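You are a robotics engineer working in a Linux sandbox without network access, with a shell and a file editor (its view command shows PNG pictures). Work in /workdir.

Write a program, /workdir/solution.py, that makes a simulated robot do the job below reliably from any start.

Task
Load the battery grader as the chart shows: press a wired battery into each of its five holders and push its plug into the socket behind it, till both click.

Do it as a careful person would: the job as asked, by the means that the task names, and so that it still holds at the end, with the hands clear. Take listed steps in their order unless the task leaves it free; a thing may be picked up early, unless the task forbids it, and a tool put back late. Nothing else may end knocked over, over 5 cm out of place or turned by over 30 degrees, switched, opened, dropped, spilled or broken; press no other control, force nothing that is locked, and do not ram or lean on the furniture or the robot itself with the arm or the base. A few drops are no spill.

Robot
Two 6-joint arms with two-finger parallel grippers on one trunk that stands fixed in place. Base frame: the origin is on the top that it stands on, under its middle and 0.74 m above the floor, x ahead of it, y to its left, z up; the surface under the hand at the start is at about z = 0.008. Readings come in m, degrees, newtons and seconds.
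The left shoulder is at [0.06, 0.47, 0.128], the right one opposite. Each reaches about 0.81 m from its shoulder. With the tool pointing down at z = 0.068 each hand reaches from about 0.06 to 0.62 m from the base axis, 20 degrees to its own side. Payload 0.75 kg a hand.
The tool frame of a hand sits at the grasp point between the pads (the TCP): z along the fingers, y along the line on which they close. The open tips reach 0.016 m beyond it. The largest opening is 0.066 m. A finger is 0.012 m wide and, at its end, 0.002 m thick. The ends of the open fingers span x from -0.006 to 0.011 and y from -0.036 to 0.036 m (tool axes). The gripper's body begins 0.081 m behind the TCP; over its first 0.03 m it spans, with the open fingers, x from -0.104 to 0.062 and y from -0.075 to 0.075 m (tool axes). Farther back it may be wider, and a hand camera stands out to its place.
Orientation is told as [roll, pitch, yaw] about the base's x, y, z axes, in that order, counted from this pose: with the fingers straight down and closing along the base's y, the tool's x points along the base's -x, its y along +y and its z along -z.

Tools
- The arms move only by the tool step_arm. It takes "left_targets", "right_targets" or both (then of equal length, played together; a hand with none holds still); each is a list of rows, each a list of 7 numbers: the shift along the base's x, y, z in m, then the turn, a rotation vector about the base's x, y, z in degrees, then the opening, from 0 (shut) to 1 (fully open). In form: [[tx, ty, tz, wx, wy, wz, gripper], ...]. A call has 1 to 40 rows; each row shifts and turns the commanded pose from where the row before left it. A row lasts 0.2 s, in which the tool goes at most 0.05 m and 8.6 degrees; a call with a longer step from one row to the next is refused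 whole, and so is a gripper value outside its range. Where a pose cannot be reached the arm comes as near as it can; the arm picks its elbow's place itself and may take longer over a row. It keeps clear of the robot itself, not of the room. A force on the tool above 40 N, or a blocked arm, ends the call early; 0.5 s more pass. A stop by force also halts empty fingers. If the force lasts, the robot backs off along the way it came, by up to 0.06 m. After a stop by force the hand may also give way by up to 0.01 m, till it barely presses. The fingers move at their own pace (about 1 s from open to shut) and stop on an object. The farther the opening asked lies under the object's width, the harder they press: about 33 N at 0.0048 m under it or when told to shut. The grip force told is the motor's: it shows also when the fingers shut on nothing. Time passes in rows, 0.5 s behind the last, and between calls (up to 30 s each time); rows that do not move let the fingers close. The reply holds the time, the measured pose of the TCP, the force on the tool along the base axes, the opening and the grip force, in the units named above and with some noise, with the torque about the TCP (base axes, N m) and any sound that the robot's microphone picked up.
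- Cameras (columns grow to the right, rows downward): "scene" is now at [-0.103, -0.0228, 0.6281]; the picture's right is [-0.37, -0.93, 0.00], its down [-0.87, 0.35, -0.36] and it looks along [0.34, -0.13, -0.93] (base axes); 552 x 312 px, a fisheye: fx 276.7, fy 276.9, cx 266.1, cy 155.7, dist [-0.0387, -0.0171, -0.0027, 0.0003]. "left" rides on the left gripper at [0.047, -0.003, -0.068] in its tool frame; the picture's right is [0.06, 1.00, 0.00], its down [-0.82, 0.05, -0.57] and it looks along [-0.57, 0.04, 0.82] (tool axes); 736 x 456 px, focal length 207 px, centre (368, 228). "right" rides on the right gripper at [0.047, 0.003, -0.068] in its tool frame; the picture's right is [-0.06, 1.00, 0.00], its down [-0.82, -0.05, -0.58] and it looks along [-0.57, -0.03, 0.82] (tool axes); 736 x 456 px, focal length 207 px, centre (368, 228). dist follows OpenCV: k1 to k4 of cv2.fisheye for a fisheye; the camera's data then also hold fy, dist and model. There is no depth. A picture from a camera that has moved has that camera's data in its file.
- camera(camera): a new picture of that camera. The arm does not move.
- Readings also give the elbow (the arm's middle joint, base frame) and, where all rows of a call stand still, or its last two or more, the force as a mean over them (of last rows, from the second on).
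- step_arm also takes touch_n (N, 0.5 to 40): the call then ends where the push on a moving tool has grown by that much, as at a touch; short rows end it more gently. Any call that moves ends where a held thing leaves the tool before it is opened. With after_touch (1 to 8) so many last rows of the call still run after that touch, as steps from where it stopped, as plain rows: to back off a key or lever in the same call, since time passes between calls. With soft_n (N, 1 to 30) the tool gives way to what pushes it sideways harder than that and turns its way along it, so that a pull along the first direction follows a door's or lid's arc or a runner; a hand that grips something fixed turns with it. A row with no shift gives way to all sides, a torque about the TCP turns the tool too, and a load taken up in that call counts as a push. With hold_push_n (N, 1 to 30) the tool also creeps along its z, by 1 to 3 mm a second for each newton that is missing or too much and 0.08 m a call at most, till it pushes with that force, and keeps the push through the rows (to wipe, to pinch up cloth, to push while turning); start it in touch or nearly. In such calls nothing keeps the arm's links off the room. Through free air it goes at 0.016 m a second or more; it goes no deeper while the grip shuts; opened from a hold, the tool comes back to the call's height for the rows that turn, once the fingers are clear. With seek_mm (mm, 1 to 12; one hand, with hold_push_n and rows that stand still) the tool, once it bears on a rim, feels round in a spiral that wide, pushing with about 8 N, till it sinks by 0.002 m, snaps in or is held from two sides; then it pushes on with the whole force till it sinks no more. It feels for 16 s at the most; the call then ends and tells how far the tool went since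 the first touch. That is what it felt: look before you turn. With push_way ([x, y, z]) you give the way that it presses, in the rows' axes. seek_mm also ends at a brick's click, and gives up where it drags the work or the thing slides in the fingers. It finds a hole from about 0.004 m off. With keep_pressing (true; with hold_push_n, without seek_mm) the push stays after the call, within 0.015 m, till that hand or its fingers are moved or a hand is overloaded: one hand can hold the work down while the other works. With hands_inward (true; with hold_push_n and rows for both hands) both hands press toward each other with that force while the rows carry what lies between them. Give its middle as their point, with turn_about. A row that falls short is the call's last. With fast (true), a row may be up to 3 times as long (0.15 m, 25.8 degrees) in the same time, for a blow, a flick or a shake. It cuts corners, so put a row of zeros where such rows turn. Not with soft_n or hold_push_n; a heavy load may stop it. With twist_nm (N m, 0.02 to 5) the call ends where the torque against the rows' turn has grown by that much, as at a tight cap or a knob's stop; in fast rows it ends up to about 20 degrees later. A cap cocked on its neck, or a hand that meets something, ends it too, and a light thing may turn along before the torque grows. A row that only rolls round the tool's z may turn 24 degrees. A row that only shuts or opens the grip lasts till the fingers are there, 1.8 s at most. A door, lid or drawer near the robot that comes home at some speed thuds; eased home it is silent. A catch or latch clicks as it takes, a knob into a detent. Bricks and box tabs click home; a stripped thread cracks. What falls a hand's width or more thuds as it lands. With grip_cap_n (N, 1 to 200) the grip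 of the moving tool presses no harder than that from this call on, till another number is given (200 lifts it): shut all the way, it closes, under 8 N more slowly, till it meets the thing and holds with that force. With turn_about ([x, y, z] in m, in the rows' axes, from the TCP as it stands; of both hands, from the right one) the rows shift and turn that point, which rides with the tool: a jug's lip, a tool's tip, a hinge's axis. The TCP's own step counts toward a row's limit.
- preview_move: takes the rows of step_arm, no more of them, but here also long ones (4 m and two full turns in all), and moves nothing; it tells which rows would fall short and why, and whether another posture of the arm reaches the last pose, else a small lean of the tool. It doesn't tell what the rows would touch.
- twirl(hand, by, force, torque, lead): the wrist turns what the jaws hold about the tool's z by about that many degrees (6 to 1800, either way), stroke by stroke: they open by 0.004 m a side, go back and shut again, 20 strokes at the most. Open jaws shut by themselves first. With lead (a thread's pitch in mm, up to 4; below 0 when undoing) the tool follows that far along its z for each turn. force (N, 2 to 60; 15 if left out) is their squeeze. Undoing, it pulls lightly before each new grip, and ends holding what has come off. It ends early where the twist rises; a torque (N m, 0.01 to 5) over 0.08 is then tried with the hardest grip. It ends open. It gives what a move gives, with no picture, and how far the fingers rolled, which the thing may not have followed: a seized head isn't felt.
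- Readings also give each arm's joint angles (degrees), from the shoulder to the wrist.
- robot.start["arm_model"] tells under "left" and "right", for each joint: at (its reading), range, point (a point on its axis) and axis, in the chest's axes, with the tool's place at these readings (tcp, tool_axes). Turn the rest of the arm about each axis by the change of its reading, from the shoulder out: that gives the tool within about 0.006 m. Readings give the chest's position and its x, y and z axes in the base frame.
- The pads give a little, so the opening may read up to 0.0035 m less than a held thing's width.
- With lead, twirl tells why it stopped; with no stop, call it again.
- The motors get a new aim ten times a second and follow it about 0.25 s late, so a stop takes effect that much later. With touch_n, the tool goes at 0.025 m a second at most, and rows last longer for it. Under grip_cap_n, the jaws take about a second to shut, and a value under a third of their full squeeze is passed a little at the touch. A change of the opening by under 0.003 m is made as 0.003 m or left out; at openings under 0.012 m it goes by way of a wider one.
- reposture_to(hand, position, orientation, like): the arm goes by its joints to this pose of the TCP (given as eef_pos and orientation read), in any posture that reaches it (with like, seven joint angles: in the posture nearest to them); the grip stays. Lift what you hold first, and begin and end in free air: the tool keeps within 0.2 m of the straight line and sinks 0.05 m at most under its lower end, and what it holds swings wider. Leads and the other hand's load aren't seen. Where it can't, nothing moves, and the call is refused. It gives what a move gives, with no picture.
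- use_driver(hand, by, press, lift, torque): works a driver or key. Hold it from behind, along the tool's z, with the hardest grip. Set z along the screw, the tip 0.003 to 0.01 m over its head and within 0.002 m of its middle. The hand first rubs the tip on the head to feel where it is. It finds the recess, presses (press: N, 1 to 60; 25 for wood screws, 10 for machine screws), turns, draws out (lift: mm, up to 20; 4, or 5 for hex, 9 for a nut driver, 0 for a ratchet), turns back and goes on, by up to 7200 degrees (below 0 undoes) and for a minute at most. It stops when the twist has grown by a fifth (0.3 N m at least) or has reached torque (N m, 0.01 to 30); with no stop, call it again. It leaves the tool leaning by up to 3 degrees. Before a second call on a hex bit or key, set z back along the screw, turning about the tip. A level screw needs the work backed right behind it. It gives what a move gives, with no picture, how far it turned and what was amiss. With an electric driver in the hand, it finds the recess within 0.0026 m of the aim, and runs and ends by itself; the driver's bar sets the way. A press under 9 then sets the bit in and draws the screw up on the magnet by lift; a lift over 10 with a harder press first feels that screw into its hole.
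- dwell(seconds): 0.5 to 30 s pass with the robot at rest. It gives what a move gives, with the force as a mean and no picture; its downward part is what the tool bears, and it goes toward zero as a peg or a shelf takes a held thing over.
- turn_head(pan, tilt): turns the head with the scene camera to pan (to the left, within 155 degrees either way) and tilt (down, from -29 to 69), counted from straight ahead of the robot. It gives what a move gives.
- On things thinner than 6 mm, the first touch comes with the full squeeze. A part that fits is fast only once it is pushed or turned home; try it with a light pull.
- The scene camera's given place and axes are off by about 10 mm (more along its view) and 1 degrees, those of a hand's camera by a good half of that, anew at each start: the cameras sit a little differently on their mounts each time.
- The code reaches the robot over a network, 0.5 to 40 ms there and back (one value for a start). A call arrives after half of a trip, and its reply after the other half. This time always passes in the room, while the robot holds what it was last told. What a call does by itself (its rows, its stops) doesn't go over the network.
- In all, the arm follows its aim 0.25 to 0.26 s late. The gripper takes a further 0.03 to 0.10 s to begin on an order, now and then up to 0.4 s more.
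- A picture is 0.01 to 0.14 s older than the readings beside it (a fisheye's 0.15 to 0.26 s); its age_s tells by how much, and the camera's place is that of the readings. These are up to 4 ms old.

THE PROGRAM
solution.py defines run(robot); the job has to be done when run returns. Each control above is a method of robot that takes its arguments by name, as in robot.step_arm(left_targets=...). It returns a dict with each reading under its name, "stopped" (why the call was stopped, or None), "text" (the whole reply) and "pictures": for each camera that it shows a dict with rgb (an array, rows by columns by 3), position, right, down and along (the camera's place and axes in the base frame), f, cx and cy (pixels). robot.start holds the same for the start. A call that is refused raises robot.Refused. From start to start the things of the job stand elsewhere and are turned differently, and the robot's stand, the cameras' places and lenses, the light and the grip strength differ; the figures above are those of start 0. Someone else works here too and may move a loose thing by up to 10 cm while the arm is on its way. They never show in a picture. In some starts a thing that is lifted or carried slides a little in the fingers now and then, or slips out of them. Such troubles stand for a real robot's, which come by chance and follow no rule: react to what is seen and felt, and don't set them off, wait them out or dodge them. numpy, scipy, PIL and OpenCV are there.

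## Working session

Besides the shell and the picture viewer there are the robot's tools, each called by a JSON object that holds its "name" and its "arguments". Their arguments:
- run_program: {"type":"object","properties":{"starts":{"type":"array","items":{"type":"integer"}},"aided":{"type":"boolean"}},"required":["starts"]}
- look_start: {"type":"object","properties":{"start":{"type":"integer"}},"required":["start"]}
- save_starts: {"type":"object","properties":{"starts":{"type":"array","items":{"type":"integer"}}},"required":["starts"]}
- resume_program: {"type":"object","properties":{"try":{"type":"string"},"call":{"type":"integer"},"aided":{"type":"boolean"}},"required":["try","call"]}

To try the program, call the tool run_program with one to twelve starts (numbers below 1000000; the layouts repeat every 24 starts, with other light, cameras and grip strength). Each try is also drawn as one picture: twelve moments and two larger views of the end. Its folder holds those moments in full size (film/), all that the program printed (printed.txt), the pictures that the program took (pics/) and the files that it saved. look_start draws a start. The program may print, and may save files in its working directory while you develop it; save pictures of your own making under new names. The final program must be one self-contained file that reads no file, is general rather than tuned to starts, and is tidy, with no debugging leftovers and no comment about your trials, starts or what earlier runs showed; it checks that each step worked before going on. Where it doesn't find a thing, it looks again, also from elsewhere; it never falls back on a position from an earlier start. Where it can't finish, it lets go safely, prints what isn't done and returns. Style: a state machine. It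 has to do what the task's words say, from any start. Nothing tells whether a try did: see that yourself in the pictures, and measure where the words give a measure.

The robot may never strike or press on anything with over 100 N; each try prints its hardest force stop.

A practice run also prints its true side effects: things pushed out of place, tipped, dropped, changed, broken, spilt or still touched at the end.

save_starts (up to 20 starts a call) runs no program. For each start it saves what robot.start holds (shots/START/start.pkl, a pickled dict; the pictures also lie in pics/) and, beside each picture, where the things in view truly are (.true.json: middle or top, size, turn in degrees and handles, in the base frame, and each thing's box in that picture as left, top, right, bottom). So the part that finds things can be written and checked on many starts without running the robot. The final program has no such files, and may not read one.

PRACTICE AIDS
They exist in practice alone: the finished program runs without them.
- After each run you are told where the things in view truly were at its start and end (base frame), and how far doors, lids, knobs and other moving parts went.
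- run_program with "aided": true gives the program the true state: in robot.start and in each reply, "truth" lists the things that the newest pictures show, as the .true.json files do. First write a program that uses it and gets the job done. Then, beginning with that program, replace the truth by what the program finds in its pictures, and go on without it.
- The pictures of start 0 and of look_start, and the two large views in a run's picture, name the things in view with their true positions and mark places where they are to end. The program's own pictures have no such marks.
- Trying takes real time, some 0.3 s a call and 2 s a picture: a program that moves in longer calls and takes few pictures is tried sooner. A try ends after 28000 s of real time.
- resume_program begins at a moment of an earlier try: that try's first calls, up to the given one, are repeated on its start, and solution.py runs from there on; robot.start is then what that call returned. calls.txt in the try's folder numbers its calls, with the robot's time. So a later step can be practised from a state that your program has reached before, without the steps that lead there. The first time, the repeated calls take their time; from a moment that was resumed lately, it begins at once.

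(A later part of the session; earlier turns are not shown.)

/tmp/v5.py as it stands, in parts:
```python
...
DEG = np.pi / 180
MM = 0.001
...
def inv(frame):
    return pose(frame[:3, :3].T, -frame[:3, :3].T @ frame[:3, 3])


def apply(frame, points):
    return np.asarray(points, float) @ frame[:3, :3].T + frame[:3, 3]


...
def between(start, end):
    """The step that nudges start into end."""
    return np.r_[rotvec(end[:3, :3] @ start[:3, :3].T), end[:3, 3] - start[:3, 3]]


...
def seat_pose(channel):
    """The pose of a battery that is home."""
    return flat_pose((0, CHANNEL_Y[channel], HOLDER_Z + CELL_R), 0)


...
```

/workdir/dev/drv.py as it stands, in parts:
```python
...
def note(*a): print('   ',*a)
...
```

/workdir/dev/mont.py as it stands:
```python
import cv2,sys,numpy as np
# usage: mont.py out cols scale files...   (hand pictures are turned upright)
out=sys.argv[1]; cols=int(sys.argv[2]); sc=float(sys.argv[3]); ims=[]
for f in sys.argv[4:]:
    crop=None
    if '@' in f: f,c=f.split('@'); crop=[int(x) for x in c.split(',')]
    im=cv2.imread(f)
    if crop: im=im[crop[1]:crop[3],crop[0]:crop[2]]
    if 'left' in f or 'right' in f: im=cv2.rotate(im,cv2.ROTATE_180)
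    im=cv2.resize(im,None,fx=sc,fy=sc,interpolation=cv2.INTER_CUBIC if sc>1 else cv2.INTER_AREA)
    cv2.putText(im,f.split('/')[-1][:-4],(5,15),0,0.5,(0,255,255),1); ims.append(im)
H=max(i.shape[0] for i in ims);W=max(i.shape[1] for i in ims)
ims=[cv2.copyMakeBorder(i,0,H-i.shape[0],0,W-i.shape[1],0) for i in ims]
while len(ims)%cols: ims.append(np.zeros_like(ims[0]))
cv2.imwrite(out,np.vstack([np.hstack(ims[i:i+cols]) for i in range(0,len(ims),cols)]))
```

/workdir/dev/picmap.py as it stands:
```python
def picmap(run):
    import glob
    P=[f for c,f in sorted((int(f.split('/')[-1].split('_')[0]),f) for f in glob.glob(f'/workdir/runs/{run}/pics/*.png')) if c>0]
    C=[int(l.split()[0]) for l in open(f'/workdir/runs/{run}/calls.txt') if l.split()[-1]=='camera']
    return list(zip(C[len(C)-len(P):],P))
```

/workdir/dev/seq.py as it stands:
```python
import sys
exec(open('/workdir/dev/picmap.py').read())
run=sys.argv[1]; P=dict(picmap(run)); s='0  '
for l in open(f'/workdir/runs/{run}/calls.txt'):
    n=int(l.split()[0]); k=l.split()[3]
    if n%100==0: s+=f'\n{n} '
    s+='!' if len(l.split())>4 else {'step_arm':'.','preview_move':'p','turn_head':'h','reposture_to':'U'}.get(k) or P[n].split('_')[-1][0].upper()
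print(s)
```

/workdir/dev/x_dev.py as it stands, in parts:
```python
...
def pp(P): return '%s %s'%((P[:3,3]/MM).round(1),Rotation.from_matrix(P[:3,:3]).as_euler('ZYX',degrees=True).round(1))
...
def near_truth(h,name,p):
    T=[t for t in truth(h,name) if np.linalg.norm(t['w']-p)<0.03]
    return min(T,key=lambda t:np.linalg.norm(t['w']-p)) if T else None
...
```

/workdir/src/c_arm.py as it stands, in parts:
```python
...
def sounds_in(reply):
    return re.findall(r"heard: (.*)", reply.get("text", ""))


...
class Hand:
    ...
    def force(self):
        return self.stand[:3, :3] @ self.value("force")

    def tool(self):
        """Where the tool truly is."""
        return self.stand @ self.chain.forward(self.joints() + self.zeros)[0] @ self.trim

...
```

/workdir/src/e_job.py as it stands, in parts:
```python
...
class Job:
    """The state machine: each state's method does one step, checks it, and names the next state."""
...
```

View /workdir/runs/115_start600035/film.png

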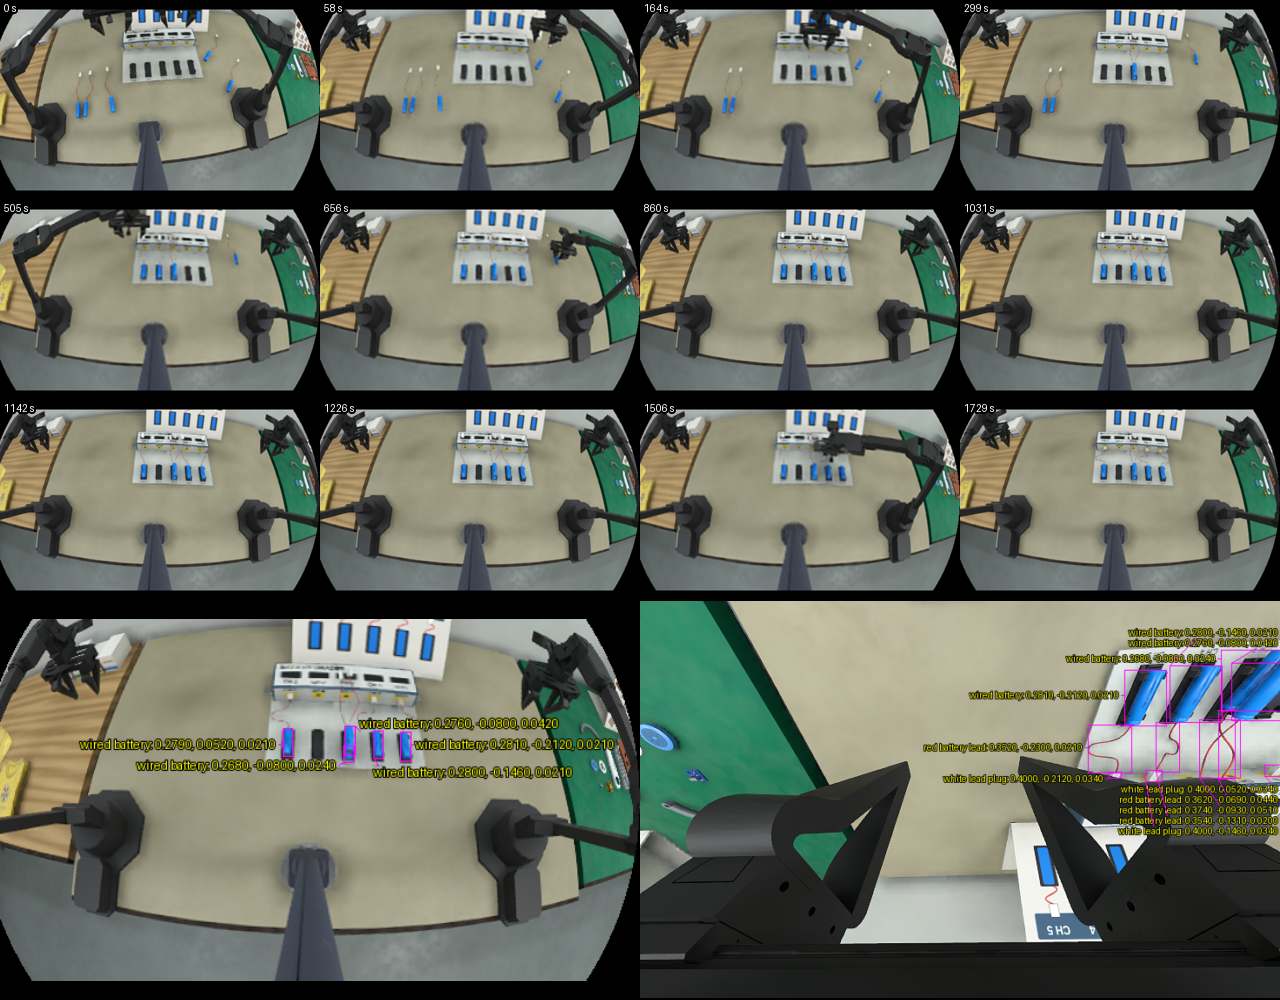

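```bash
cd /workdir && python3 dev/seq.py 115_start600035 | head -8; cat dev/x_dev.py dev/drv.py dev/mk.sh dev/midres.py dev/pc.py
```

```text
0  ..hS.L.L.L.L...R.R.R.R..hSp.Rp.Rp.Rp.Rp.Rp.Rp.Rp.Rp.Rp.R..p.Lp.Lp.Lp.Lp.Lp.Lp.Lp.Lp.Lp.Lp.Lp.Lp.Lp.
100 Lp.L.p.L...L..........L.L.............................L.......hSp.Rp.Rp.Rp.Rp.R.p.R.R...........R.R.
200 ................................................hSp.Rp.Rp.Rp.Rp.Rp.Rp.Rp.Rp.Rp.R.ppppppppppppp..R...
300 ..........hSp.Rp.Rp.Rp.Rp.Rp.Rp.Rp.Rp.Rp.Rp.Rp.Rp.Rp.Rp.R..p.L.L.........L.L.....................L..
400 .....hSp.Rp.Rp.Rp.Rp.R.p.Rp.Rp.Rp.Rp.R.p.Rp.Rp.Rp.Rp.R..p.L.L..........L.L.....................L....
500 ..hSp.Rp.Rp.Rp.Rp.R.p.Rp.Rp.Rp.Rp.R..p.Lp.Lp.Lp.Lp.L.p.L..L..........L.L..................hSp.Rp.Rp.
600 Rp.Rp.Rp.Rp.Rp.Rp.Rp.R.p.R...R........R.R...................hSp.Rp.Rp.Rp.Rp.R.p.Rp.Rp.Rp.Rp.R.p.R..R
700 ..........R.R..................hSp.Rp.Rp.Rp.Rp.R.p.Rp.Rp.Rp.Rp.R....hSp.Rp.Rp.Rp.Rp.R.p.Rp.Rp.Rp.Rp.
import pickle,traceback,base64,zlib,time
np.set_printoptions(suppress=True,precision=4,linewidth=170)
class Logged:
    """dev: counts every call"""
    def __init__(s,robot,n=0): s.r=robot; s.start=robot.start; s.Refused=robot.Refused; s.n=n; s.last=robot.start; s.truth={}
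    def __getattr__(s,name):
        f=getattr(s.r,name)
        def call(**k):
            out=f(**k); s.n+=1; s.last=out
            if name=='preview_move' and 'every row' not in out['text']: print('   preview',out['text'][:150])
            if name=='step_arm' and (out['stopped'] or 'out of reach' in out['text'] or 'heard' in out['text']):
                print('   [%d]'%s.n,[l[:160] for l in out['text'].split('\n') if l.startswith(('heard','stopped')) or 'out of reach' in l])
            return out
        return call
def show(h,tag=''):
    T=h.tool(); print('  ',tag,h.side,'tip',(h.tip()/MM).round(1),'rot',(rotvec(T[:3,:3]@np.diag([-1.,1,-1]))/DEG).round(1),'F',h.force().round(1),'w',h.value('width'),'g',h.value('grasp_force'),'n',h.robot.n)
def pp(P): return '%s %s'%((P[:3,3]/MM).round(1),Rotation.from_matrix(P[:3,:3]).as_euler('ZYX',degrees=True).round(1))
def truth(h,name):
    return [dict(t,w=apply(h.stand,t['centre'])) for t in h.robot.last.get('truth',[]) if name in t['name']]
def packed(v,h): return dict(camera=v.camera,jpg=cv2.imencode('.jpg',v.rgb.astype(np.uint8),[1,98,cv2.IMWRITE_JPEG_SAMPLING_FACTOR,cv2.IMWRITE_JPEG_SAMPLING_FACTOR_444])[1].tobytes(),focal=v.focal,centre=v.centre,tool=h.tool(),width=h.value('width'),mount=h.mount,side=h.side,stand=h.stand,n=h.robot.n,truth=h.robot.last.get('truth'))
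def near_truth(h,name,p):
    T=[t for t in truth(h,name) if np.linalg.norm(t['w']-p)<0.03]
    return min(T,key=lambda t:np.linalg.norm(t['w']-p)) if T else None
def trail(h,target,point,way,force):
    p=apply(h.tool(),point); out='%d:(%.1f %.1f %.1f|%.0f)'%(force@way,*((p-apply(target,point))/MM),-h.force()@way)
    t=near_truth(h,'wired battery',p) if way[2] else None
    return out+('[%.1f %.1f %.1f]'%tuple((t['w']-apply(target,point))/MM) if t else '')
import copy
NSB=[0]; DATA=[]; JOB=None; SAVED={}; TRAIL=[]; STOP=None
LOG=open('log.txt','w'); _print=print
def print(*a):
    _print(*a,file=LOG); LOG.flush()
    if isinstance(a[0],str) and a[0].split(':')[0] in State.__members__ and ':' in a[0]:
        NSB[0]+=1; show(JOB.hand)
        if NSB[0]<=10: _print('SETBACK',JOB.robot.n,JOB.channel,*a)
    if isinstance(a[0],str) and a[0].startswith('Not done'): _print(*a)
def note(*a): print('   ',*a)
KEEP=('held','pinched','home','pregrasp','plug')
def keep(tag,P,views):
    if tag in KEEP: DATA.append((tag,P,[packed(v,JOB.hand) for v in views]))
def frozen(job,state):
    d={k:v for k,v in job.__dict__.items() if k not in('robot','hands','hand','loose','seated','battery','views')}
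    N=lambda b:dict(b.__dict__); d['bats']=([N(b) for b in job.loose],{k:N(b) for k,b in job.seated.items()},job.battery and N(job.battery))
    hs={}
    for s,h in job.hands.items():
        e={k:v for k,v in h.__dict__.items() if k not in('robot','chain','slack','last_fit')}
        e['reply']={k:v for k,v in h.reply.items() if k not in('pictures','truth')}
        hs[s]=(e,copy.deepcopy(h.chain.__dict__),copy.deepcopy(h.slack.__dict__))
    return pickle.dumps((state.name,d,hs,job.hand.side))
def thawed(robot,blob):
    name,d,hs,side=pickle.loads(blob); job=Job(robot); lo,se,ba=d.pop('bats'); job.__dict__.update(d); job.hands={}
    def B(e): b=Battery(e['spot'],e['side']); b.__dict__.update(e); return b
    job.loose=[B(e) for e in lo]; job.seated={k:B(e) for k,e in se.items()}; job.battery=ba and B(ba)
    for s,(e,c,k) in hs.items():
        h=Hand.__new__(Hand); h.__dict__.update(e); h.robot=robot; h.chain=Chain.__new__(Chain); h.chain.__dict__.update(c); h.slack=Slack(); h.slack.__dict__.update(k); job.hands[s]=h
    job.hand=job.hands[side]; return job,State[name]
def run(robot):
    global JOB
    if 'RESUME' in globals():
        Hand.__init__=lambda s,*a:None
        JOB,state=thawed(Logged(robot,RESUME[0]),zlib.decompress(base64.b64decode(RESUME[1])))
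    else: JOB,state=Job(Logged(robot)),State.FIND_GRADER
    job=JOB
    try:
        while state:
            print(state.name,job.robot.n,job.hand.side,job.channel); SAVED[job.robot.n]=frozen(job,state)
            if STOP and STOP(job,state): break
            state=job.step(state)
    finally: pickle.dump(DATA,open('data.pkl','wb')); pickle.dump(SAVED,open('states.pkl','wb')); _print('seated',sorted(job.seated),'plugged',job.plugged,'MB',__import__('resource').getrusage(0).ru_maxrss//1024)
_relax=Hand.relax
def relax(s):
    if TRAIL: note(' '.join(TRAIL)); TRAIL.clear()
    _relax(s)
Hand.relax=relax
#!/bin/sh
cd /workdir; cat src/[a-e]_*.py "$@" > solution.py; python3 -m py_compile solution.py
# usage: midres.py RUN START plugged curled [maxfail]: a dev build that goes on from the middle of a final-build run (all seated)
import sys; run_,n_,chs,curl_,mf_=sys.argv[1],sys.argv[2],eval(sys.argv[3]),eval(sys.argv[4]),int(sys.argv[5])
exec(open('/workdir/dev/off.py').read()); exec(open('/workdir/dev/pv.py').read())
class R: pass
r=R(); r.start=pickle.load(open(f'/workdir/shots/{n_}/start.pkl','rb')); job=Job(r)
s=picview(picmap(run_)[0][1]); s.camera=s.told; row=find_holder_row(s,(0.28,0),(0.3,0.4)); job.scene_fix=righted(s.told,row)@inv(s.told)
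for h in job.hands.values():
    h.stand=inv(flat_pose((*row[0],0),row[1])); assert h.find_mount(View(r.start['pictures'][h.side]))
job.seated={c:Battery(seat_pose(c),'left') for c in range(5)}; job.plugged=set(chs); job.clicked=set(chs)
for c,b in job.seated.items(): b.pose=seat_pose(c); b.lead=apply(b.pose,np.array([[0.03,0,0],[0.06 if c in curl_ else 0.17,0,0]]))
if len(sys.argv)>6:
    for c in eval(sys.argv[6]): del job.seated[c]
    job.towed_to=[pose(None,(x,y,0)) for x in (0.02,0.15) for y in np.arange(-0.45,0.46,0.05)]
open('/tmp/e1.py','w').write('RESUME=(0,%r)\n'%base64.b64encode(zlib.compress(frozen(job,State.CALIBRATE)))+'''
def calibrate(self):
    rng=np.random.default_rng(0)
    for hand in self.hands.values(): hand.reply=self.robot.start; hand.command=hand.reading()
    for hand in self.hands.values():
        side=SIDES[hand.side]; self.take(hand); hand.move(hand.leaning(tip_pose((0,side*0.1,0.16)),(0,0,0))); v=hand.look(); best=(0,None)
        for k in range(600):
            g=nudged(v.camera,rng.normal(size=6)*np.r_[[3*DEG]*3,[0.008]*3]); f=Fit(v,grader_outline,g,np.eye(4),np.r_[[4*DEG]*3,[12*MM]*3],(14,8,5,3,2),g[:3,3])
            if f.count>best[0]: best=f.count,inv(f.pose)@g
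        note(best[0],between(v.camera,best[1])); hand.find_grader(v,best[1],(8,5,3,2))
        for place,yaw,tilt in CALIBRATION:
            if hand.move(hand.leaning(tip_pose(np.multiply(place,(1,side,1)),side*yaw,tilt))): hand.find_grader(hand.look(),reaches=(12,6,3,2))
    return State.PLAN
Job.calibrate=calibrate
def STOP(job,state): return state in (State.PLAN,State.CHECK_CELL) and (sum(job.failures[c] for c in range(5))>=%d or set(%r)<=job.plugged)
'''%(mf_,curl_))
os.system('sh /workdir/dev/mk.sh dev/x_dev.py dev/drv.py /tmp/e1.py')
# usage: pc.py run cols scale crop call call ... : the program's pictures taken at or just after these calls
import sys,glob,subprocess
run,cols,sc,crop=sys.argv[1:5]
exec(open('/workdir/dev/picmap.py').read()); P=picmap(run)
fs=[next(p for c,p in P if c>=int(n)) for n in sys.argv[5:]]
subprocess.run(['python3','/workdir/dev/mont.py','/tmp/m.png',cols,sc]+[f+('' if crop=='-' else '@'+crop) for f in fs])
```

```bash
cd /workdir && python3 dev/pc.py 115_start600035 2 1 - 122 124 154 166 169 175 374 397 && sed -n 120,160p runs/115_start600035/calls.txt | tr '\n' ';'
```

```text
120 109.2 s step_arm;121 113.0 s step_arm;122 113.0 s camera;123 114.0 s step_arm;124 114.0 s camera;125 114.9 s step_arm;126 115.8 s step_arm;127 116.8 s step_arm;128 117.7 s step_arm;129 118.6 s step_arm;130 119.5 s step_arm;131 120.5 s step_arm;132 121.8 s step_arm;133 122.7 s step_arm;134 123.6 s step_arm;135 124.5 s step_arm;136 125.5 s step_arm;137 126.4 s step_arm;138 127.3 s step_arm;139 128.2 s step_arm;140 129.1 s step_arm;141 130.1 s step_arm;142 131.0 s step_arm;143 131.9 s step_arm;144 132.8 s step_arm;145 133.7 s step_arm;146 134.8 s step_arm;147 135.8 s step_arm;148 137.1 s step_arm;149 138.0 s step_arm;150 139.1 s step_arm;151 140.1 s step_arm;152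 142.0 s step_arm;153 143.3 s step_arm;154 143.3 s camera;155 144.3 s step_arm;156 145.6 s step_arm;157 146.5 s step_arm;158 147.4 s step_arm;159 149.0 s step_arm;160 150.1 s step_arm;
```

View /tmp/m.png

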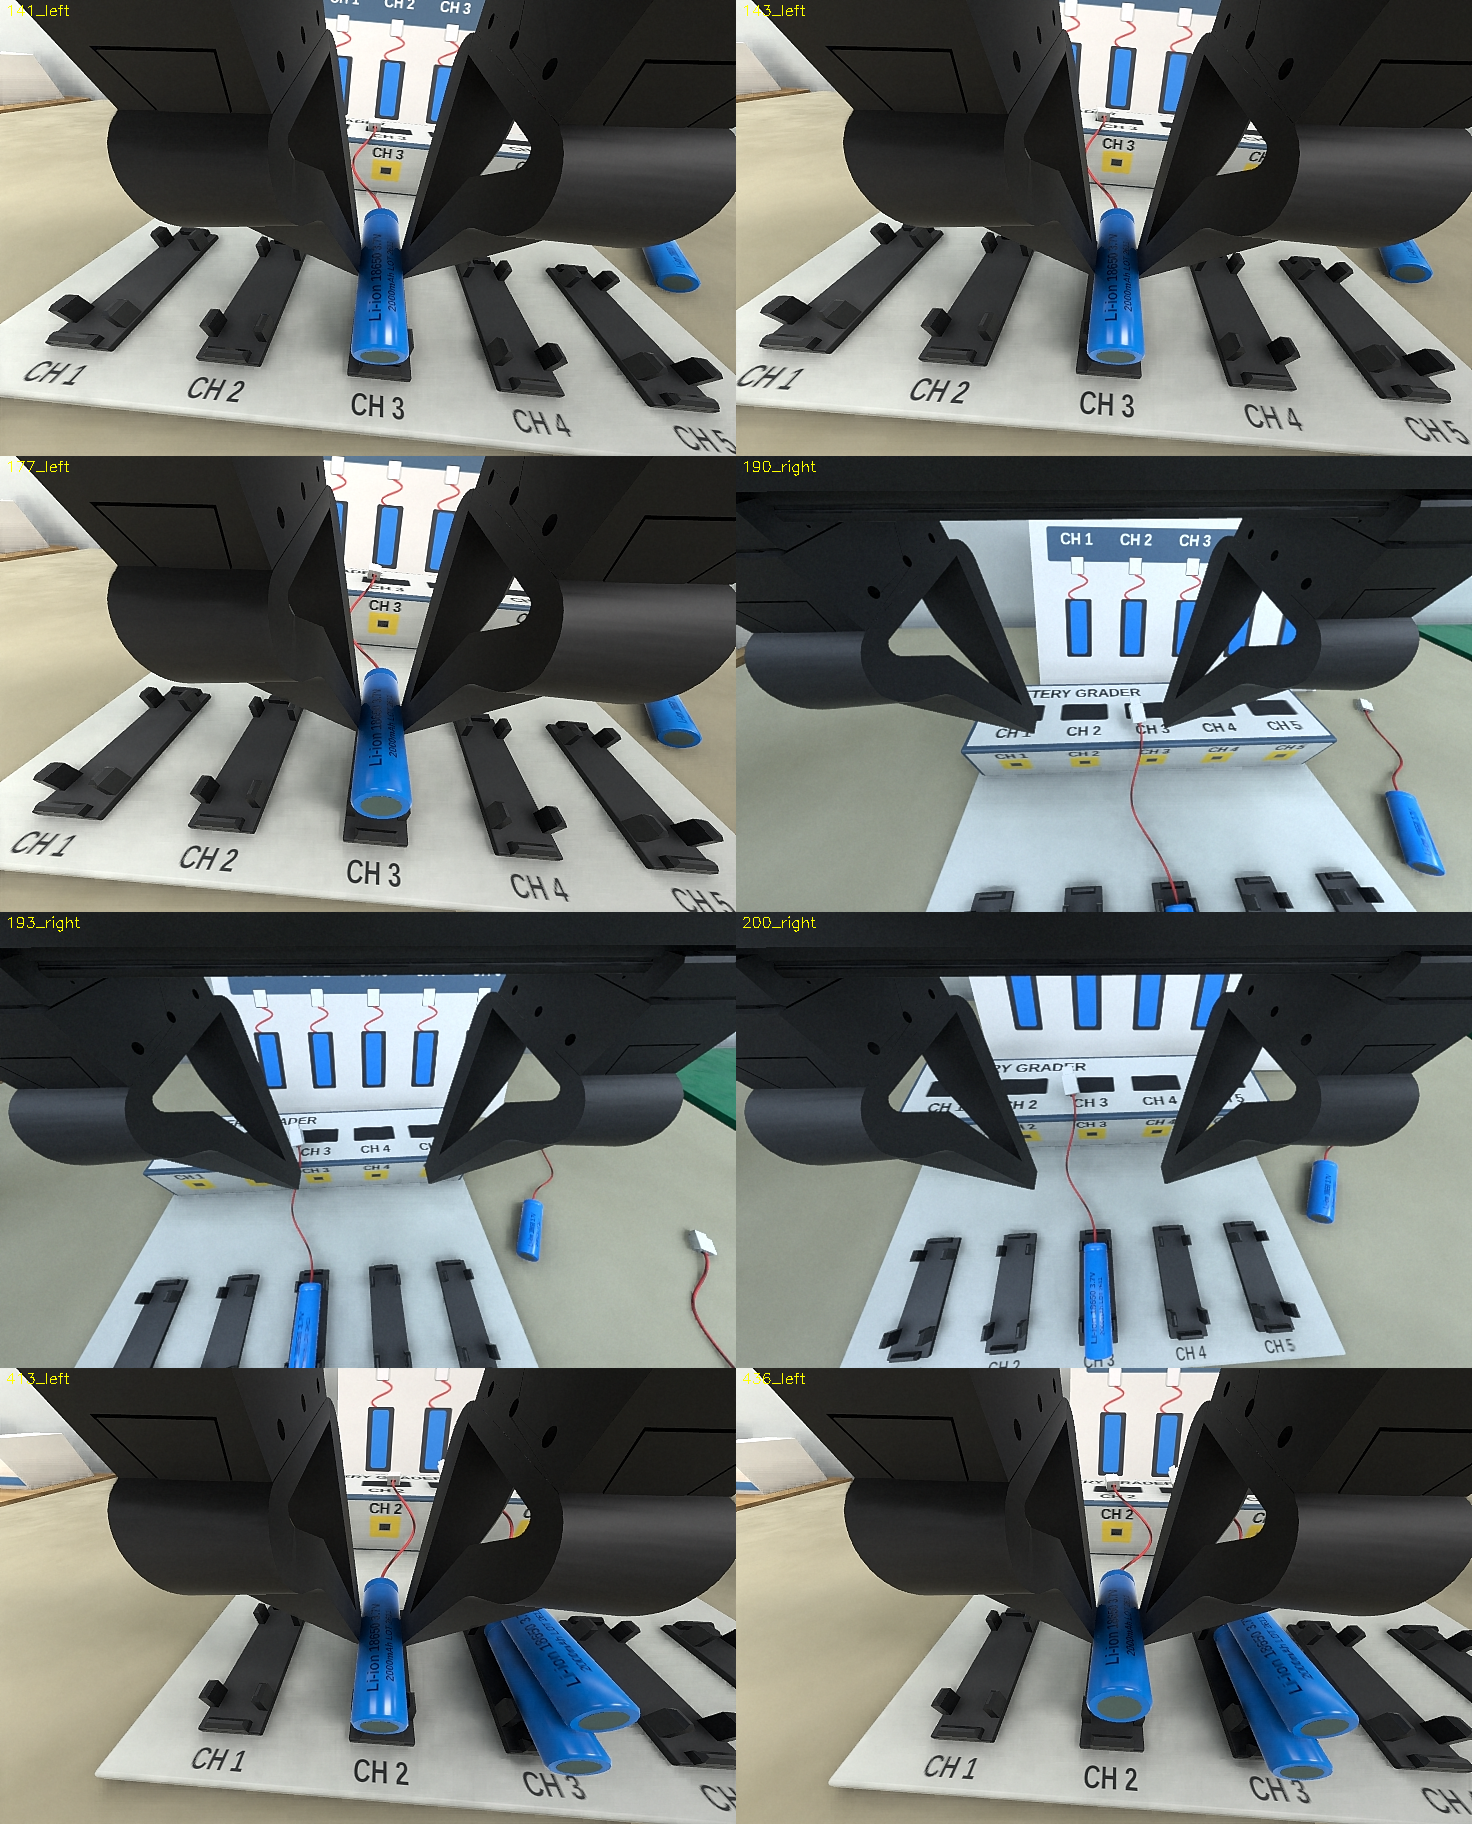

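```bash
cd /workdir && grep -c "did not click into its holder" runs/{08,09,1}*/printed.txt | grep -v ":0" ; ls -d runs/{08,09,1}* | wc -l; cat > /tmp/e1.py <<'E'
def STOP(job,state): return len(job.seated)==5 or sum(v for k,v in job.failures.items() if isinstance(k,tuple) and k[0]=='holder')>=1
KEEP=KEEP+('cell',)
_shc=Job.see_held_cell
def shc(s):
    _shc(s); h=s.hand; c=h.tool()@s.held; t=near_truth(h,'wired battery',c[:3,3])
    note('cell at',pp(inv(seat_pose(s.channel))@c),'held',pp(s.held),'truth',t and t['centre'],'mount',pp(h.mount))
Job.see_held_cell=shc
def trail(h,target,point,way,force):
    p=apply(h.tool(),point); out='\n      %s:(%.1f %.1f %.1f|%s)'%(force,*((p-apply(target,point))/MM),h.force().round())
    r=h.robot.r.camera(camera=h.side); h.sounds+=sounds_in(r)
    T=[t for t in r.get('truth',[]) if 'wired battery' in t['name'] and np.linalg.norm(apply(h.stand,t['centre'])-p)<0.045]
    return out+' pitch %.1f '%(between(target,h.tool())[1]/DEG)+str([(t['centre']) for t in T])+str(h.reply['stopped'])[:30]
E
sh dev/mk.sh dev/x_dev.py dev/drv.py /tmp/e1.py
```

```text
runs/081_start4814/printed.txt:1
runs/081_start4815/printed.txt:1
runs/082_start4819/printed.txt:1
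runs/082_start4820/printed.txt:1
runs/082_start4821/printed.txt:1
runs/083_start4820/printed.txt:1
runs/083_start4821/printed.txt:1
runs/085_start720023/printed.txt:1
runs/092_start360045/printed.txt:1
runs/094_start360010/printed.txt:1
runs/095_start240088/printed.txt:1
runs/095_start360017/printed.txt:1
runs/108_start480036/printed.txt:1
runs/111_start600020/printed.txt:4
runs/113_start600025/printed.txt:1
runs/113_start600037/printed.txt:1
runs/115_start600035/printed.txt:3
runs/115_start600043/printed.txt:1
runs/115_start600045/printed.txt:1
159
```

{"name": "run_program", "arguments": {"starts": [600035,600043,600045,600025], "aided": true}}

```text
start 600035: the program ran to its end; ended at 367 s after 372 calls; force stops 0; side effects: none; picture: runs/116_start600035/film.png
truly, at the start (base frame, m): red battery lead middle [0.215, 0.314, 0.003]; wired battery middle [0.116, 0.302, 0.009], turned -87.0 degrees; white lead plug middle [0.295, 0.312, 0.004], turned -87.0 degrees; red battery lead middle [0.219, 0.252, 0.003]; wired battery middle [0.119, 0.265, 0.009], turned -92.0 degrees; white lead plug middle [0.299, 0.259, 0.004], turned -92.0 degrees; red battery lead middle [0.227, 0.168, 0.003]; wired battery middle [0.13, 0.144, 0.009], turned -81.0 degrees; white lead plug middle [0.307, 0.173, 0.004], turned -81.0 degrees; red battery lead middle [0.42, -0.376, 0.003]; wired battery middle [0.344, -0.31, 0.009], turned -125.0 degrees; red battery lead middle [0.261, -0.435, 0.003]; wired battery middle [0.174, -0.383, 0.009], turned -126.0 degrees; white lead plug middle [0.32, -0.488, 0.004], turned -126.0 degrees; loading chart middle [0.616, -0.156, 0.133], turned -92.0 degrees
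truly, at the end (base frame, m): red battery lead middle [0.373, 0.061, 0.041]; wired battery middle [0.28, 0.052, 0.021], turned -90.0 degrees; white lead plug middle [0.44, 0.056, 0.083], turned -88.0 degrees; red battery lead middle [0.374, -0.025, 0.042]; wired battery middle [0.281, -0.014, 0.021], turned -90.0 degrees; wired battery middle [0.281, -0.08, 0.021], turned -90.0 degrees; red battery lead middle [0.374, -0.158, 0.041]; wired battery middle [0.281, -0.146, 0.021], turned -90.0 degrees; white lead plug middle [0.442, -0.153, 0.083], turned -95.0 degrees; red battery lead middle [0.369, -0.214, 0.033]; wired battery middle [0.279, -0.212, 0.022], turned -90.0 degrees; white lead plug middle [0.425, -0.228, 0.07], turned -92.0 degrees; loading chart middle [0.617, -0.156, 0.133], turned -92.0 degrees
seated [0, 1, 2, 3, 4] plugged set() MB 190

start 600043: the program ran to its end; ended at 347 s after 349 calls; force stops 0; side effects: none; picture: runs/116_start600043/film.png
truly, at the start (base frame, m): red battery lead middle [0.414, 0.379, 0.003]; wired battery middle [0.322, 0.339, 0.009], turned -71.0 degrees; white lead plug middle [0.491, 0.399, 0.004], turned -71.0 degrees; red battery lead middle [0.315, 0.269, 0.003]; wired battery middle [0.215, 0.274, 0.009], turned -87.0 degrees; white lead plug middle [0.394, 0.283, 0.004], turned -87.0 degrees; red battery lead middle [0.336, 0.162, 0.003]; wired battery middle [0.242, 0.129, 0.009], turned -75.0 degrees; white lead plug middle [0.415, 0.174, 0.004], turned -75.0 degrees; red battery lead middle [0.188, -0.323, 0.003]; wired battery middle [0.092, -0.295, 0.009], turned -101.0 degrees; white lead plug middle [0.268, -0.329, 0.004], turned -101.0 degrees; red battery lead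 middle [0.359, -0.356, 0.003]; wired battery middle [0.276, -0.411, 0.009], turned -61.0 degrees; white lead plug middle [0.433, -0.325, 0.004], turned -61.0 degrees; loading chart middle [0.61, -0.07, 0.133], turned -90.0 degrees
truly, at the end (base frame, m): red battery lead middle [0.374, 0.061, 0.041]; wired battery middle [0.28, 0.052, 0.021], turned -90.0 degrees; white lead plug middle [0.441, 0.057, 0.083], turned -87.0 degrees; red battery lead middle [0.373, -0.025, 0.041]; wired battery middle [0.279, -0.014, 0.021], turned -90.0 degrees; white lead plug middle [0.44, -0.02, 0.082], turned -94.0 degrees; red battery lead middle [0.372, -0.069, 0.04]; wired battery middle [0.279, -0.08, 0.021], turned -90.0 degrees; white lead plug middle [0.439, -0.071, 0.083], turned -87.0 degrees; red battery lead middle [0.374, -0.158, 0.041]; wired battery middle [0.281, -0.146, 0.021], turned -90.0 degrees; white lead plug middle [0.442, -0.155, 0.083], turned -96.0 degrees; red battery lead middle [0.373, -0.202, 0.041]; wired battery middle [0.279, -0.212, 0.021], turned -90.0 degrees; loading chart middle [0.61, -0.07, 0.133], turned -90.0 degrees
seated [0, 1, 2, 3, 4] plugged set() MB 213

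start 600045: the program ran to its end; ended at 243 s after 254 calls; force stops 0; side effects: none; picture: runs/116_start600045/film.png
truly, at the start (base frame, m): wired battery middle [-0.055, 0.268, 0.009], turned -74.0 degrees; red battery lead middle [0.113, 0.309, 0.003]; wired battery middle [0.02, 0.347, 0.009], turned -107.0 degrees; white lead plug middle [0.192, 0.296, 0.004], turned -107.0 degrees; wired battery middle [-0.016, 0.163, 0.009], turned -72.0 degrees; white lead plug middle [0.154, 0.218, 0.004], turned -72.0 degrees; red battery lead middle [0.068, -0.219, 0.003]; wired battery middle [-0.02, -0.171, 0.009], turned -114.0 degrees; white lead plug middle [0.145, -0.243, 0.004], turned -114.0 degrees; red battery lead middle [0.126, -0.265, 0.003]; wired battery middle [0.027, -0.26, 0.009], turned -88.0 degrees; white lead plug middle [0.206, -0.255, 0.004], turned -88.0 degrees; loading chart middle [0.453, -0.012, 0.133], turned -90.0 degrees
truly, at the end (base frame, m): red battery lead middle [0.039, 0.303, 0.003]; wired battery middle [-0.055, 0.268, 0.009], turned -74.0 degrees; white lead plug middle [0.118, 0.318, 0.004], turned -74.0 degrees; red battery lead middle [0.113, 0.309, 0.003]; wired battery middle [0.02, 0.347, 0.009], turned -107.0 degrees; red battery lead middle [0.223, -0.019, 0.041]; wired battery middle [0.13, -0.03, 0.021], turned -90.0 degrees; white lead plug middle [0.291, -0.022, 0.083], turned -85.0 degrees; red battery lead middle [0.223, -0.11, 0.041]; wired battery middle [0.13, -0.096, 0.021], turned -90.0 degrees; white lead plug middle [0.292, -0.111, 0.082], turned -99.0 degrees; red battery lead middle [0.224, -0.174, 0.045]; wired battery middle [0.128, -0.162, 0.029], turned -90.0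 degrees; white lead plug middle [0.297, -0.176, 0.078], turned -99.0 degrees; loading chart middle [0.453, -0.012, 0.133], turned -90.0 degrees; lanyard box middle [0.5, 0.71, 0.038], turned -92.0 degrees
SETBACK 223 4 PRESS_CELL: the battery did not click into its holder
seated [2, 3] plugged set() MB 188

start 600025: the program ran to its end; ended at 376 s after 374 calls; force stops 0; side effects: none; picture: runs/116_start600025/film.png
truly, at the start (base frame, m): red battery lead middle [0.389, 0.429, 0.003]; wired battery middle [0.289, 0.429, 0.009], turned -94.0 degrees; white lead plug middle [0.468, 0.416, 0.004], turned -94.0 degrees; red battery lead middle [0.316, 0.286, 0.003]; wired battery middle [0.22, 0.314, 0.009], turned -101.0 degrees; white lead plug middle [0.396, 0.279, 0.004], turned -101.0 degrees; red battery lead middle [0.411, 0.225, 0.003]; wired battery middle [0.312, 0.21, 0.009], turned -86.0 degrees; white lead plug middle [0.491, 0.223, 0.004], turned -86.0 degrees; red battery lead middle [0.284, -0.231, 0.008]; wired battery middle [0.274, -0.221, 0.009], turned 53.0 degrees; white lead plug middle [0.359, -0.251, 0.004], turned -95.0 degrees; red battery lead middle [0.306, -0.394, 0.003]; wired battery middle [0.22, -0.444, 0.009], turned -65.0 degrees; white lead plug middle [0.382, -0.368, 0.004], turned -65.0 degrees; loading chart middle [0.656, -0.015, 0.133], turned -89.0 degrees
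truly, at the end (base frame, m): red battery lead middle [0.423, 0.111, 0.041]; wired battery middle [0.33, 0.102, 0.021], turned -90.0 degrees; white lead plug middle [0.49, 0.108, 0.083], turned -86.0 degrees; red battery lead middle [0.424, 0.024, 0.041]; wired battery middle [0.331, 0.036, 0.021], turned -90.0 degrees; red battery lead middle [0.422, -0.018, 0.039]; wired battery middle [0.329, -0.03, 0.021], turned -90.0 degrees; red battery lead middle [0.402, -0.111, 0.017]; wired battery middle [0.33, -0.162, 0.021], turned -90.0 degrees; red battery lead middle [0.421, -0.088, 0.033]; wired battery middle [0.33, -0.096, 0.021], turned -90.0 degrees; loading chart middle [0.656, -0.015, 0.133], turned -89.0 degrees
seated [0, 1, 2, 3, 4] plugged set() MB 193
```

```bash
cd /workdir && sed -n '/^PRESS_CELL/,/^PLAN/p' runs/116_start600035/log.txt | cut -c1-210 | grep -v "\[0 0 0\]" | head -90; echo; sed -n '/^PRESS_CELL/,/^PLAN/p' runs/116_start600045/log.txt | cut -c1-210 | tail -32
```

```text
PRESS_CELL 119 left 2
    held cell [-2.5 -0.   0.2] [ 0.2 -0.3 -0. ] [52, 52, 48]
    cell at [-5.   5.8 25.7] [ 0.5 -0.7 -2.7] held [ 6.8 -0.  11.9] [ 179.8  -14.8 -180. ] truth [0.274, -0.074, 0.046] mount [ 43.4   3.5 -70.8] [ 86.6  -0.2 -35.1]
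    held cell [ 0.   0.  -0.1] [-0.1 -0.1  0. ] [53, 53, 48]
    cell at [-2.1  1.  23.4] [-0.  -0.5 -3.1] held [ 6.8 -0.  12. ] [ 179.9  -14.7 -180. ] truth [0.278, -0.079, 0.044] mount [ 43.4   3.5 -70.8] [ 86.6  -0.2 -35.1]
   [135] ['heard: snap']
    
      [ 0  0 -3]:(0.8 0.3 5.7|[ 1. -5.  8.]) pitch -0.2 [[0.281, -0.08, 0.026]]None 
      [ 0  0 -7]:(0.5 0.2 3.5|[ 1. -7.  7.]) pitch -0.2 [[0.281, -0.08, 0.024]]None 
      [  0   0 -11]:(0.3 0.3 0.8|[ 3. -8. 13.]) pitch -0.1 [[0.281, -0.08, 0.021]]None 
      [  0.   0. -22.]:(0.3 0.2 0.7|[ 3. -6. 24.]) pitch -0.2 [[0.281, -0.08, 0.021]]None
PLAN 139 left 2
PRESS_CELL 157 right 3
    held cell [-3.5  0.   0.9] [-0.1 -3.8  0. ] [48, 54, 49]
    cell at [-4.1  1.4 30.5] [-0.5 -4.2  0.2] held [ 7.3  0.  11.2] [-179.9  -10.8  180. ] truth [0.276, -0.145, 0.051] mount [ 49.1   1.5 -82.8] [ 93.   -0.7 -35. ]
    held cell [-0.1  0.   0.3] [-0.1  0.5 -0. ] [52, 52, 47]
    cell at [-0.7 -0.1 22.5] [ 0.1  0.9 -0.2] held [ 7.3  0.1 10.9] [-179.8  -11.3  180. ] truth [0.28, -0.146, 0.042] mount [ 49.    1.5 -82.9] [ 93.   -0.7 -34.9]
   [173] ['heard: snap']
    
      [ 0  0 -3]:(0.8 0.5 7.4|[ 2. -1.  7.]) pitch -0.2 [[0.282, -0.146, 0.027]]None 
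      [ 0  0 -7]:(0.7 0.3 6.9|[ 1.  2. 11.]) pitch -0.3 [[0.282, -0.146, 0.027]]None 
      [  0   0 -11]:(0.0 0.3 3.1|[3. 6. 9.]) pitch -0.3 [[0.281, -0.146, 0.023]]None 
      [  0   0 -15]:(-0.2 0.3 0.7|[ 2.  7. 17.]) pitch -0.3 [[0.281, -0.146, 0.021]]None 
      [  0.   0. -22.]:(-0.3 0.3 0.5|[ 3.  8. 26.]) pitch -0.4 [[0.281, -0.146, 0.021]]None
PLAN 177 right 3
PRESS_CELL 246 left 1
    held cell [-2.1 -0.  -0.3] [ 0.2 -0.9 -0. ] [46, 52, 47]
    cell at [-4.3  3.1 26.4] [ 0.8 -1.1 -0.4] held [ 6.1 -0.  12.1] [ 179.8  -14.2 -180. ] truth [0.276, -0.011, 0.046] mount [ 43.4   3.5 -70.8] [ 86.6  -0.2 -35.1]
    held cell [-0.1  0.  -0.5] [-0.  -2.1  0. ] [51, 51, 48]
    cell at [-2.1  1.1 22.1] [-0.1 -1.6  0.5] held [ 6.3 -0.  12.6] [ 179.8  -12.1 -180. ] truth [0.278, -0.013, 0.042] mount [ 43.4   3.5 -70.8] [ 86.6  -0.2 -35.1]
   [261] ['heard: snap']
    
      [ 0  0 -3]:(0.6 0.1 7.4|[-1.  1.  5.]) pitch -0.1 [[0.281, -0.014, 0.027]]None 
      [ 0  0 -7]:(0.8 0.2 4.4|[ 1. -4.  9.]) pitch -0.3 [[0.282, -0.014, 0.024]]None 
      [  0   0 -11]:(0.3 0.3 0.7|[ 1. -7. 15.]) pitch -0.3 [[0.281, -0.014, 0.021]]None 
      [  0.   0. -22.]:(0.1 0.2 -1.1|[  2. -10.  26.]) pitch -0.6 [[0.281, -0.014, 0.021]]None
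PLAN 265 left 1
PRESS_CELL 285 left 0
    held cell [-2.8 -0.  -0.2] [ 0.1 -0.8 -0. ] [48, 54, 48]
    cell at [-5.3 -0.7 26.2] [ 0.3 -1.3 -0.1] held [ 7.2 -0.  11.8] [ 179.9  -14.2 -180. ] truth [0.275, 0.051, 0.047] mount [ 43.4   3.5 -70.8] [ 86.6  -0.2 -35.1]
    held cell [-0.1  0.   0.2] [0.  0.3 0. ] [50, 50, 45]
    cell at [ 0.2  1.2 23. ] [0.4 0.6 0.2] held [ 7.2 -0.  11.7] [ 179.8  -14.5 -180. ] truth [0.28, 0.053, 0.043] mount [ 43.4   3.5 -70.8] [ 86.6  -0.2 -35.1]
   [300] ['heard: snap']
    
      [ 0  0 -3]:(0.2 -0.1 7.3|[-0. -1.  5.]) pitch -0.3 [[0.281, 0.052, 0.028]]None 
      [ 0  0 -7]:(-0.2 0.2 4.4|[ 1. -4.  8.]) pitch -0.2 [[0.281, 0.052, 0.025]]None 
      [  0   0 -11]:(-0.8 -0.1 0.8|[ 2. -6. 12.]) pitch -0.2 [[0.28, 0.052, 0.021]]None 
      [  0.   0. -22.]:(-0.9 -0.1 0.3|[ 1. -4. 28.]) pitch -0.3 [[0.28, 0.052, 0.021]]None
PLAN 304 left 0
PRESS_CELL 324 right 4
    held cell [-3.7  0.1  1.4] [-0.7 -4.1  0. ] [51, 55, 51]
    cell at [-4.3 -3.7 27.9] [-0.9 -4.4 -0.3] held [ 7.1  0.1 10.7] [-179.3  -10.1  179.8] truth [0.276, -0.216, 0.048] mount [ 49.    1.5 -82.9] [ 93.   -0.7 -34.9]
    held cell [-0.1 -0.   0.1] [-0.   0.2 -0. ] [54, 54, 49]
    cell at [ 1.  -0.9 24.3] [0.  0.1 0.1] held [ 7.2  0.1 10.6] [-179.2  -10.3  179.8] truth [0.281, -0.213, 0.044] mount [ 49.    1.5 -82.9] [ 93.   -0.7 -34.9]
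   [337] ['heard: snap']
    
      [ 0  0 -3]:(-0.6 0.1 8.2|[2. 2. 4.]) pitch 0.4 [[0.28, -0.212, 0.028]]None 
      [ 0  0 -7]:(-1.2 -0.1 5.6|[2. 4. 7.]) pitch 0.5 [[0.28, -0.212, 0.026]]None 
      [  0   0 -11]:(-1.4 -0.3 1.7|[1. 7. 9.]) pitch 0.8 [[0.279, -0.212, 0.022]]None 
      [  0.   0. -22.]:(-1.8 0.0 -0.8|[ 3.  6. 25.]) pitch 0.3 [[0.279, -0.212, 0.021]]None
PLAN 341 right 4

      [0 0 0]:(-0.9 0.4 10.6|[ 1. -0.  0.]) pitch -0.1 [[0.13, -0.03, 0.03]]None 
      [0 0 0]:(-0.6 -0.1 9.6|[-0. -1.  1.]) pitch -0.1 [[0.13, -0.03, 0.029]]None 
      [ 0  0 -3]:(-0.6 0.1 8.3|[ 0. -1.  4.]) pitch -0.1 [[0.13, -0.03, 0.028]]None 
      [ 0  0 -7]:(-0.7 0.1 6.9|[ 0. -3.  9.]) pitch -0.2 [[0.13, -0.03, 0.027]]None 
      [  0   0 -11]:(-0.8 -0.1 2.3|[ 2. -5. 11.]) pitch -0.2 [[0.13, -0.03, 0.022]]None 
      [  0   0 -15]:(-0.7 0.2 1.3|[ 0. -3. 19.]) pitch -0.2 [[0.13, -0.03, 0.021]]None 
      [  0.   0. -22.]:(-0.6 0.2 1.0|[-1. -5. 32.]) pitch -0.3 [[0.13, -0.03, 0.021]]None
PLAN 179 left 2
PRESS_CELL 198 right 4
    held cell [ 2.6  0.2 -0.2] [-0.2  1.1 -0. ] [48, 48, 50]
    cell at [ 2.1 -2.1 25. ] [-0.8  0.7  0. ] held [ 2.4  0.2 12.9] [-179.8  -16.6  179.9] truth [0.128, -0.164, 0.046] mount [ 41.5  -0.4 -70.4] [ 93.2  -0.2 -34.5]
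    held cell [-0.1 -0.1 -0. ] [ 0.2 -0.  -0. ] [51, 47, 48]
    cell at [ 0.5  0.6 22.9] [ 0.3 -0.1  0.2] held [ 2.5  0.  12.9] [-180.   -16.6 -180. ] truth [0.126, -0.161, 0.044] mount [ 41.5  -0.4 -70.4] [ 93.2  -0.3 -34.5]
    
      [0 0 0]:(-0.0 0.0 10.8|[-1. -1.  1.]) pitch -0.2 [[0.126, -0.162, 0.032]]None 
      [0 0 0]:(-0.4 -0.4 9.4|[-0. -0.  1.]) pitch -0.1 [[0.126, -0.162, 0.031]]None 
      [ 0  0 -3]:(-0.6 -1.1 7.5|[0. 0. 5.]) pitch -0.0 [[0.126, -0.163, 0.029]]None 
      [ 0  0 -7]:(-0.1 -1.6 4.3|[1. 2. 9.]) pitch -0.2 [[0.126, -0.163, 0.027]]None 
      [  0   0 -11]:(-0.4 -0.9 1.2|[ 1.  5. 13.]) pitch -0.1 [[0.126, -0.163, 0.024]]None 
      [  0   0 -15]:(-0.2 -0.9 1.2|[ 0.  1. 23.]) pitch -0.2 [[0.126, -0.163, 0.024]]None 
      [  0   0 -20]:(-0.2 -0.9 1.2|[ 1.  3. 28.]) pitch -0.4 [[0.126, -0.163, 0.024]]None 
      [ 12   0 -16]:(0.6 -0.3 0.8|[-8.  6. 19.]) pitch -0.3 [[0.127, -0.162, 0.024]]None 
      [ 12   0 -21]:(0.6 -0.3 0.8|[-9.  8. 20.]) pitch -0.3 [[0.127, -0.162, 0.024]]None 
      [-12   0 -16]:(0.6 -0.5 0.6|[15.  5. 20.]) pitch -0.3 [[0.127, -0.162, 0.024]]None 
      [-12   0 -21]:(0.6 -0.4 0.6|[12.  5. 26.]) pitch -0.3 [[0.127, -0.162, 0.024]]None 
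      [  0   0 -25]:(0.6 -0.4 0.5|[-1.  5. 30.]) pitch -0.4 [[0.127, -0.162, 0.024]]None 
      [  0   0 -31]:(0.6 -0.5 0.0|[ 3.  9. 30.]) pitch -0.3 [[0.127, -0.162, 0.024]]None
    held cell [-4.1  0.1  3. ] [-0.3  5.  -0. ] [50, 41, 40]
    cell at [-4.1 -1.1 34.8] [-0.2  5.   0.1] held [5.6 0.2 8.9] [-179.7  -21.6  179.9] truth [0.126, -0.163, 0.056] mount [ 41.5  -0.4 -70.4] [ 93.2  -0.2 -34.5]
PRESS_CELL: the battery did not click into its holder
    right tip [  -0.1 -133.3   48.6] rot [  0.1 -16.6   0.1] F [-0.2  1.  -2.3] w 0.017 g 32.5 n 223
PLAN 228 right 4
```

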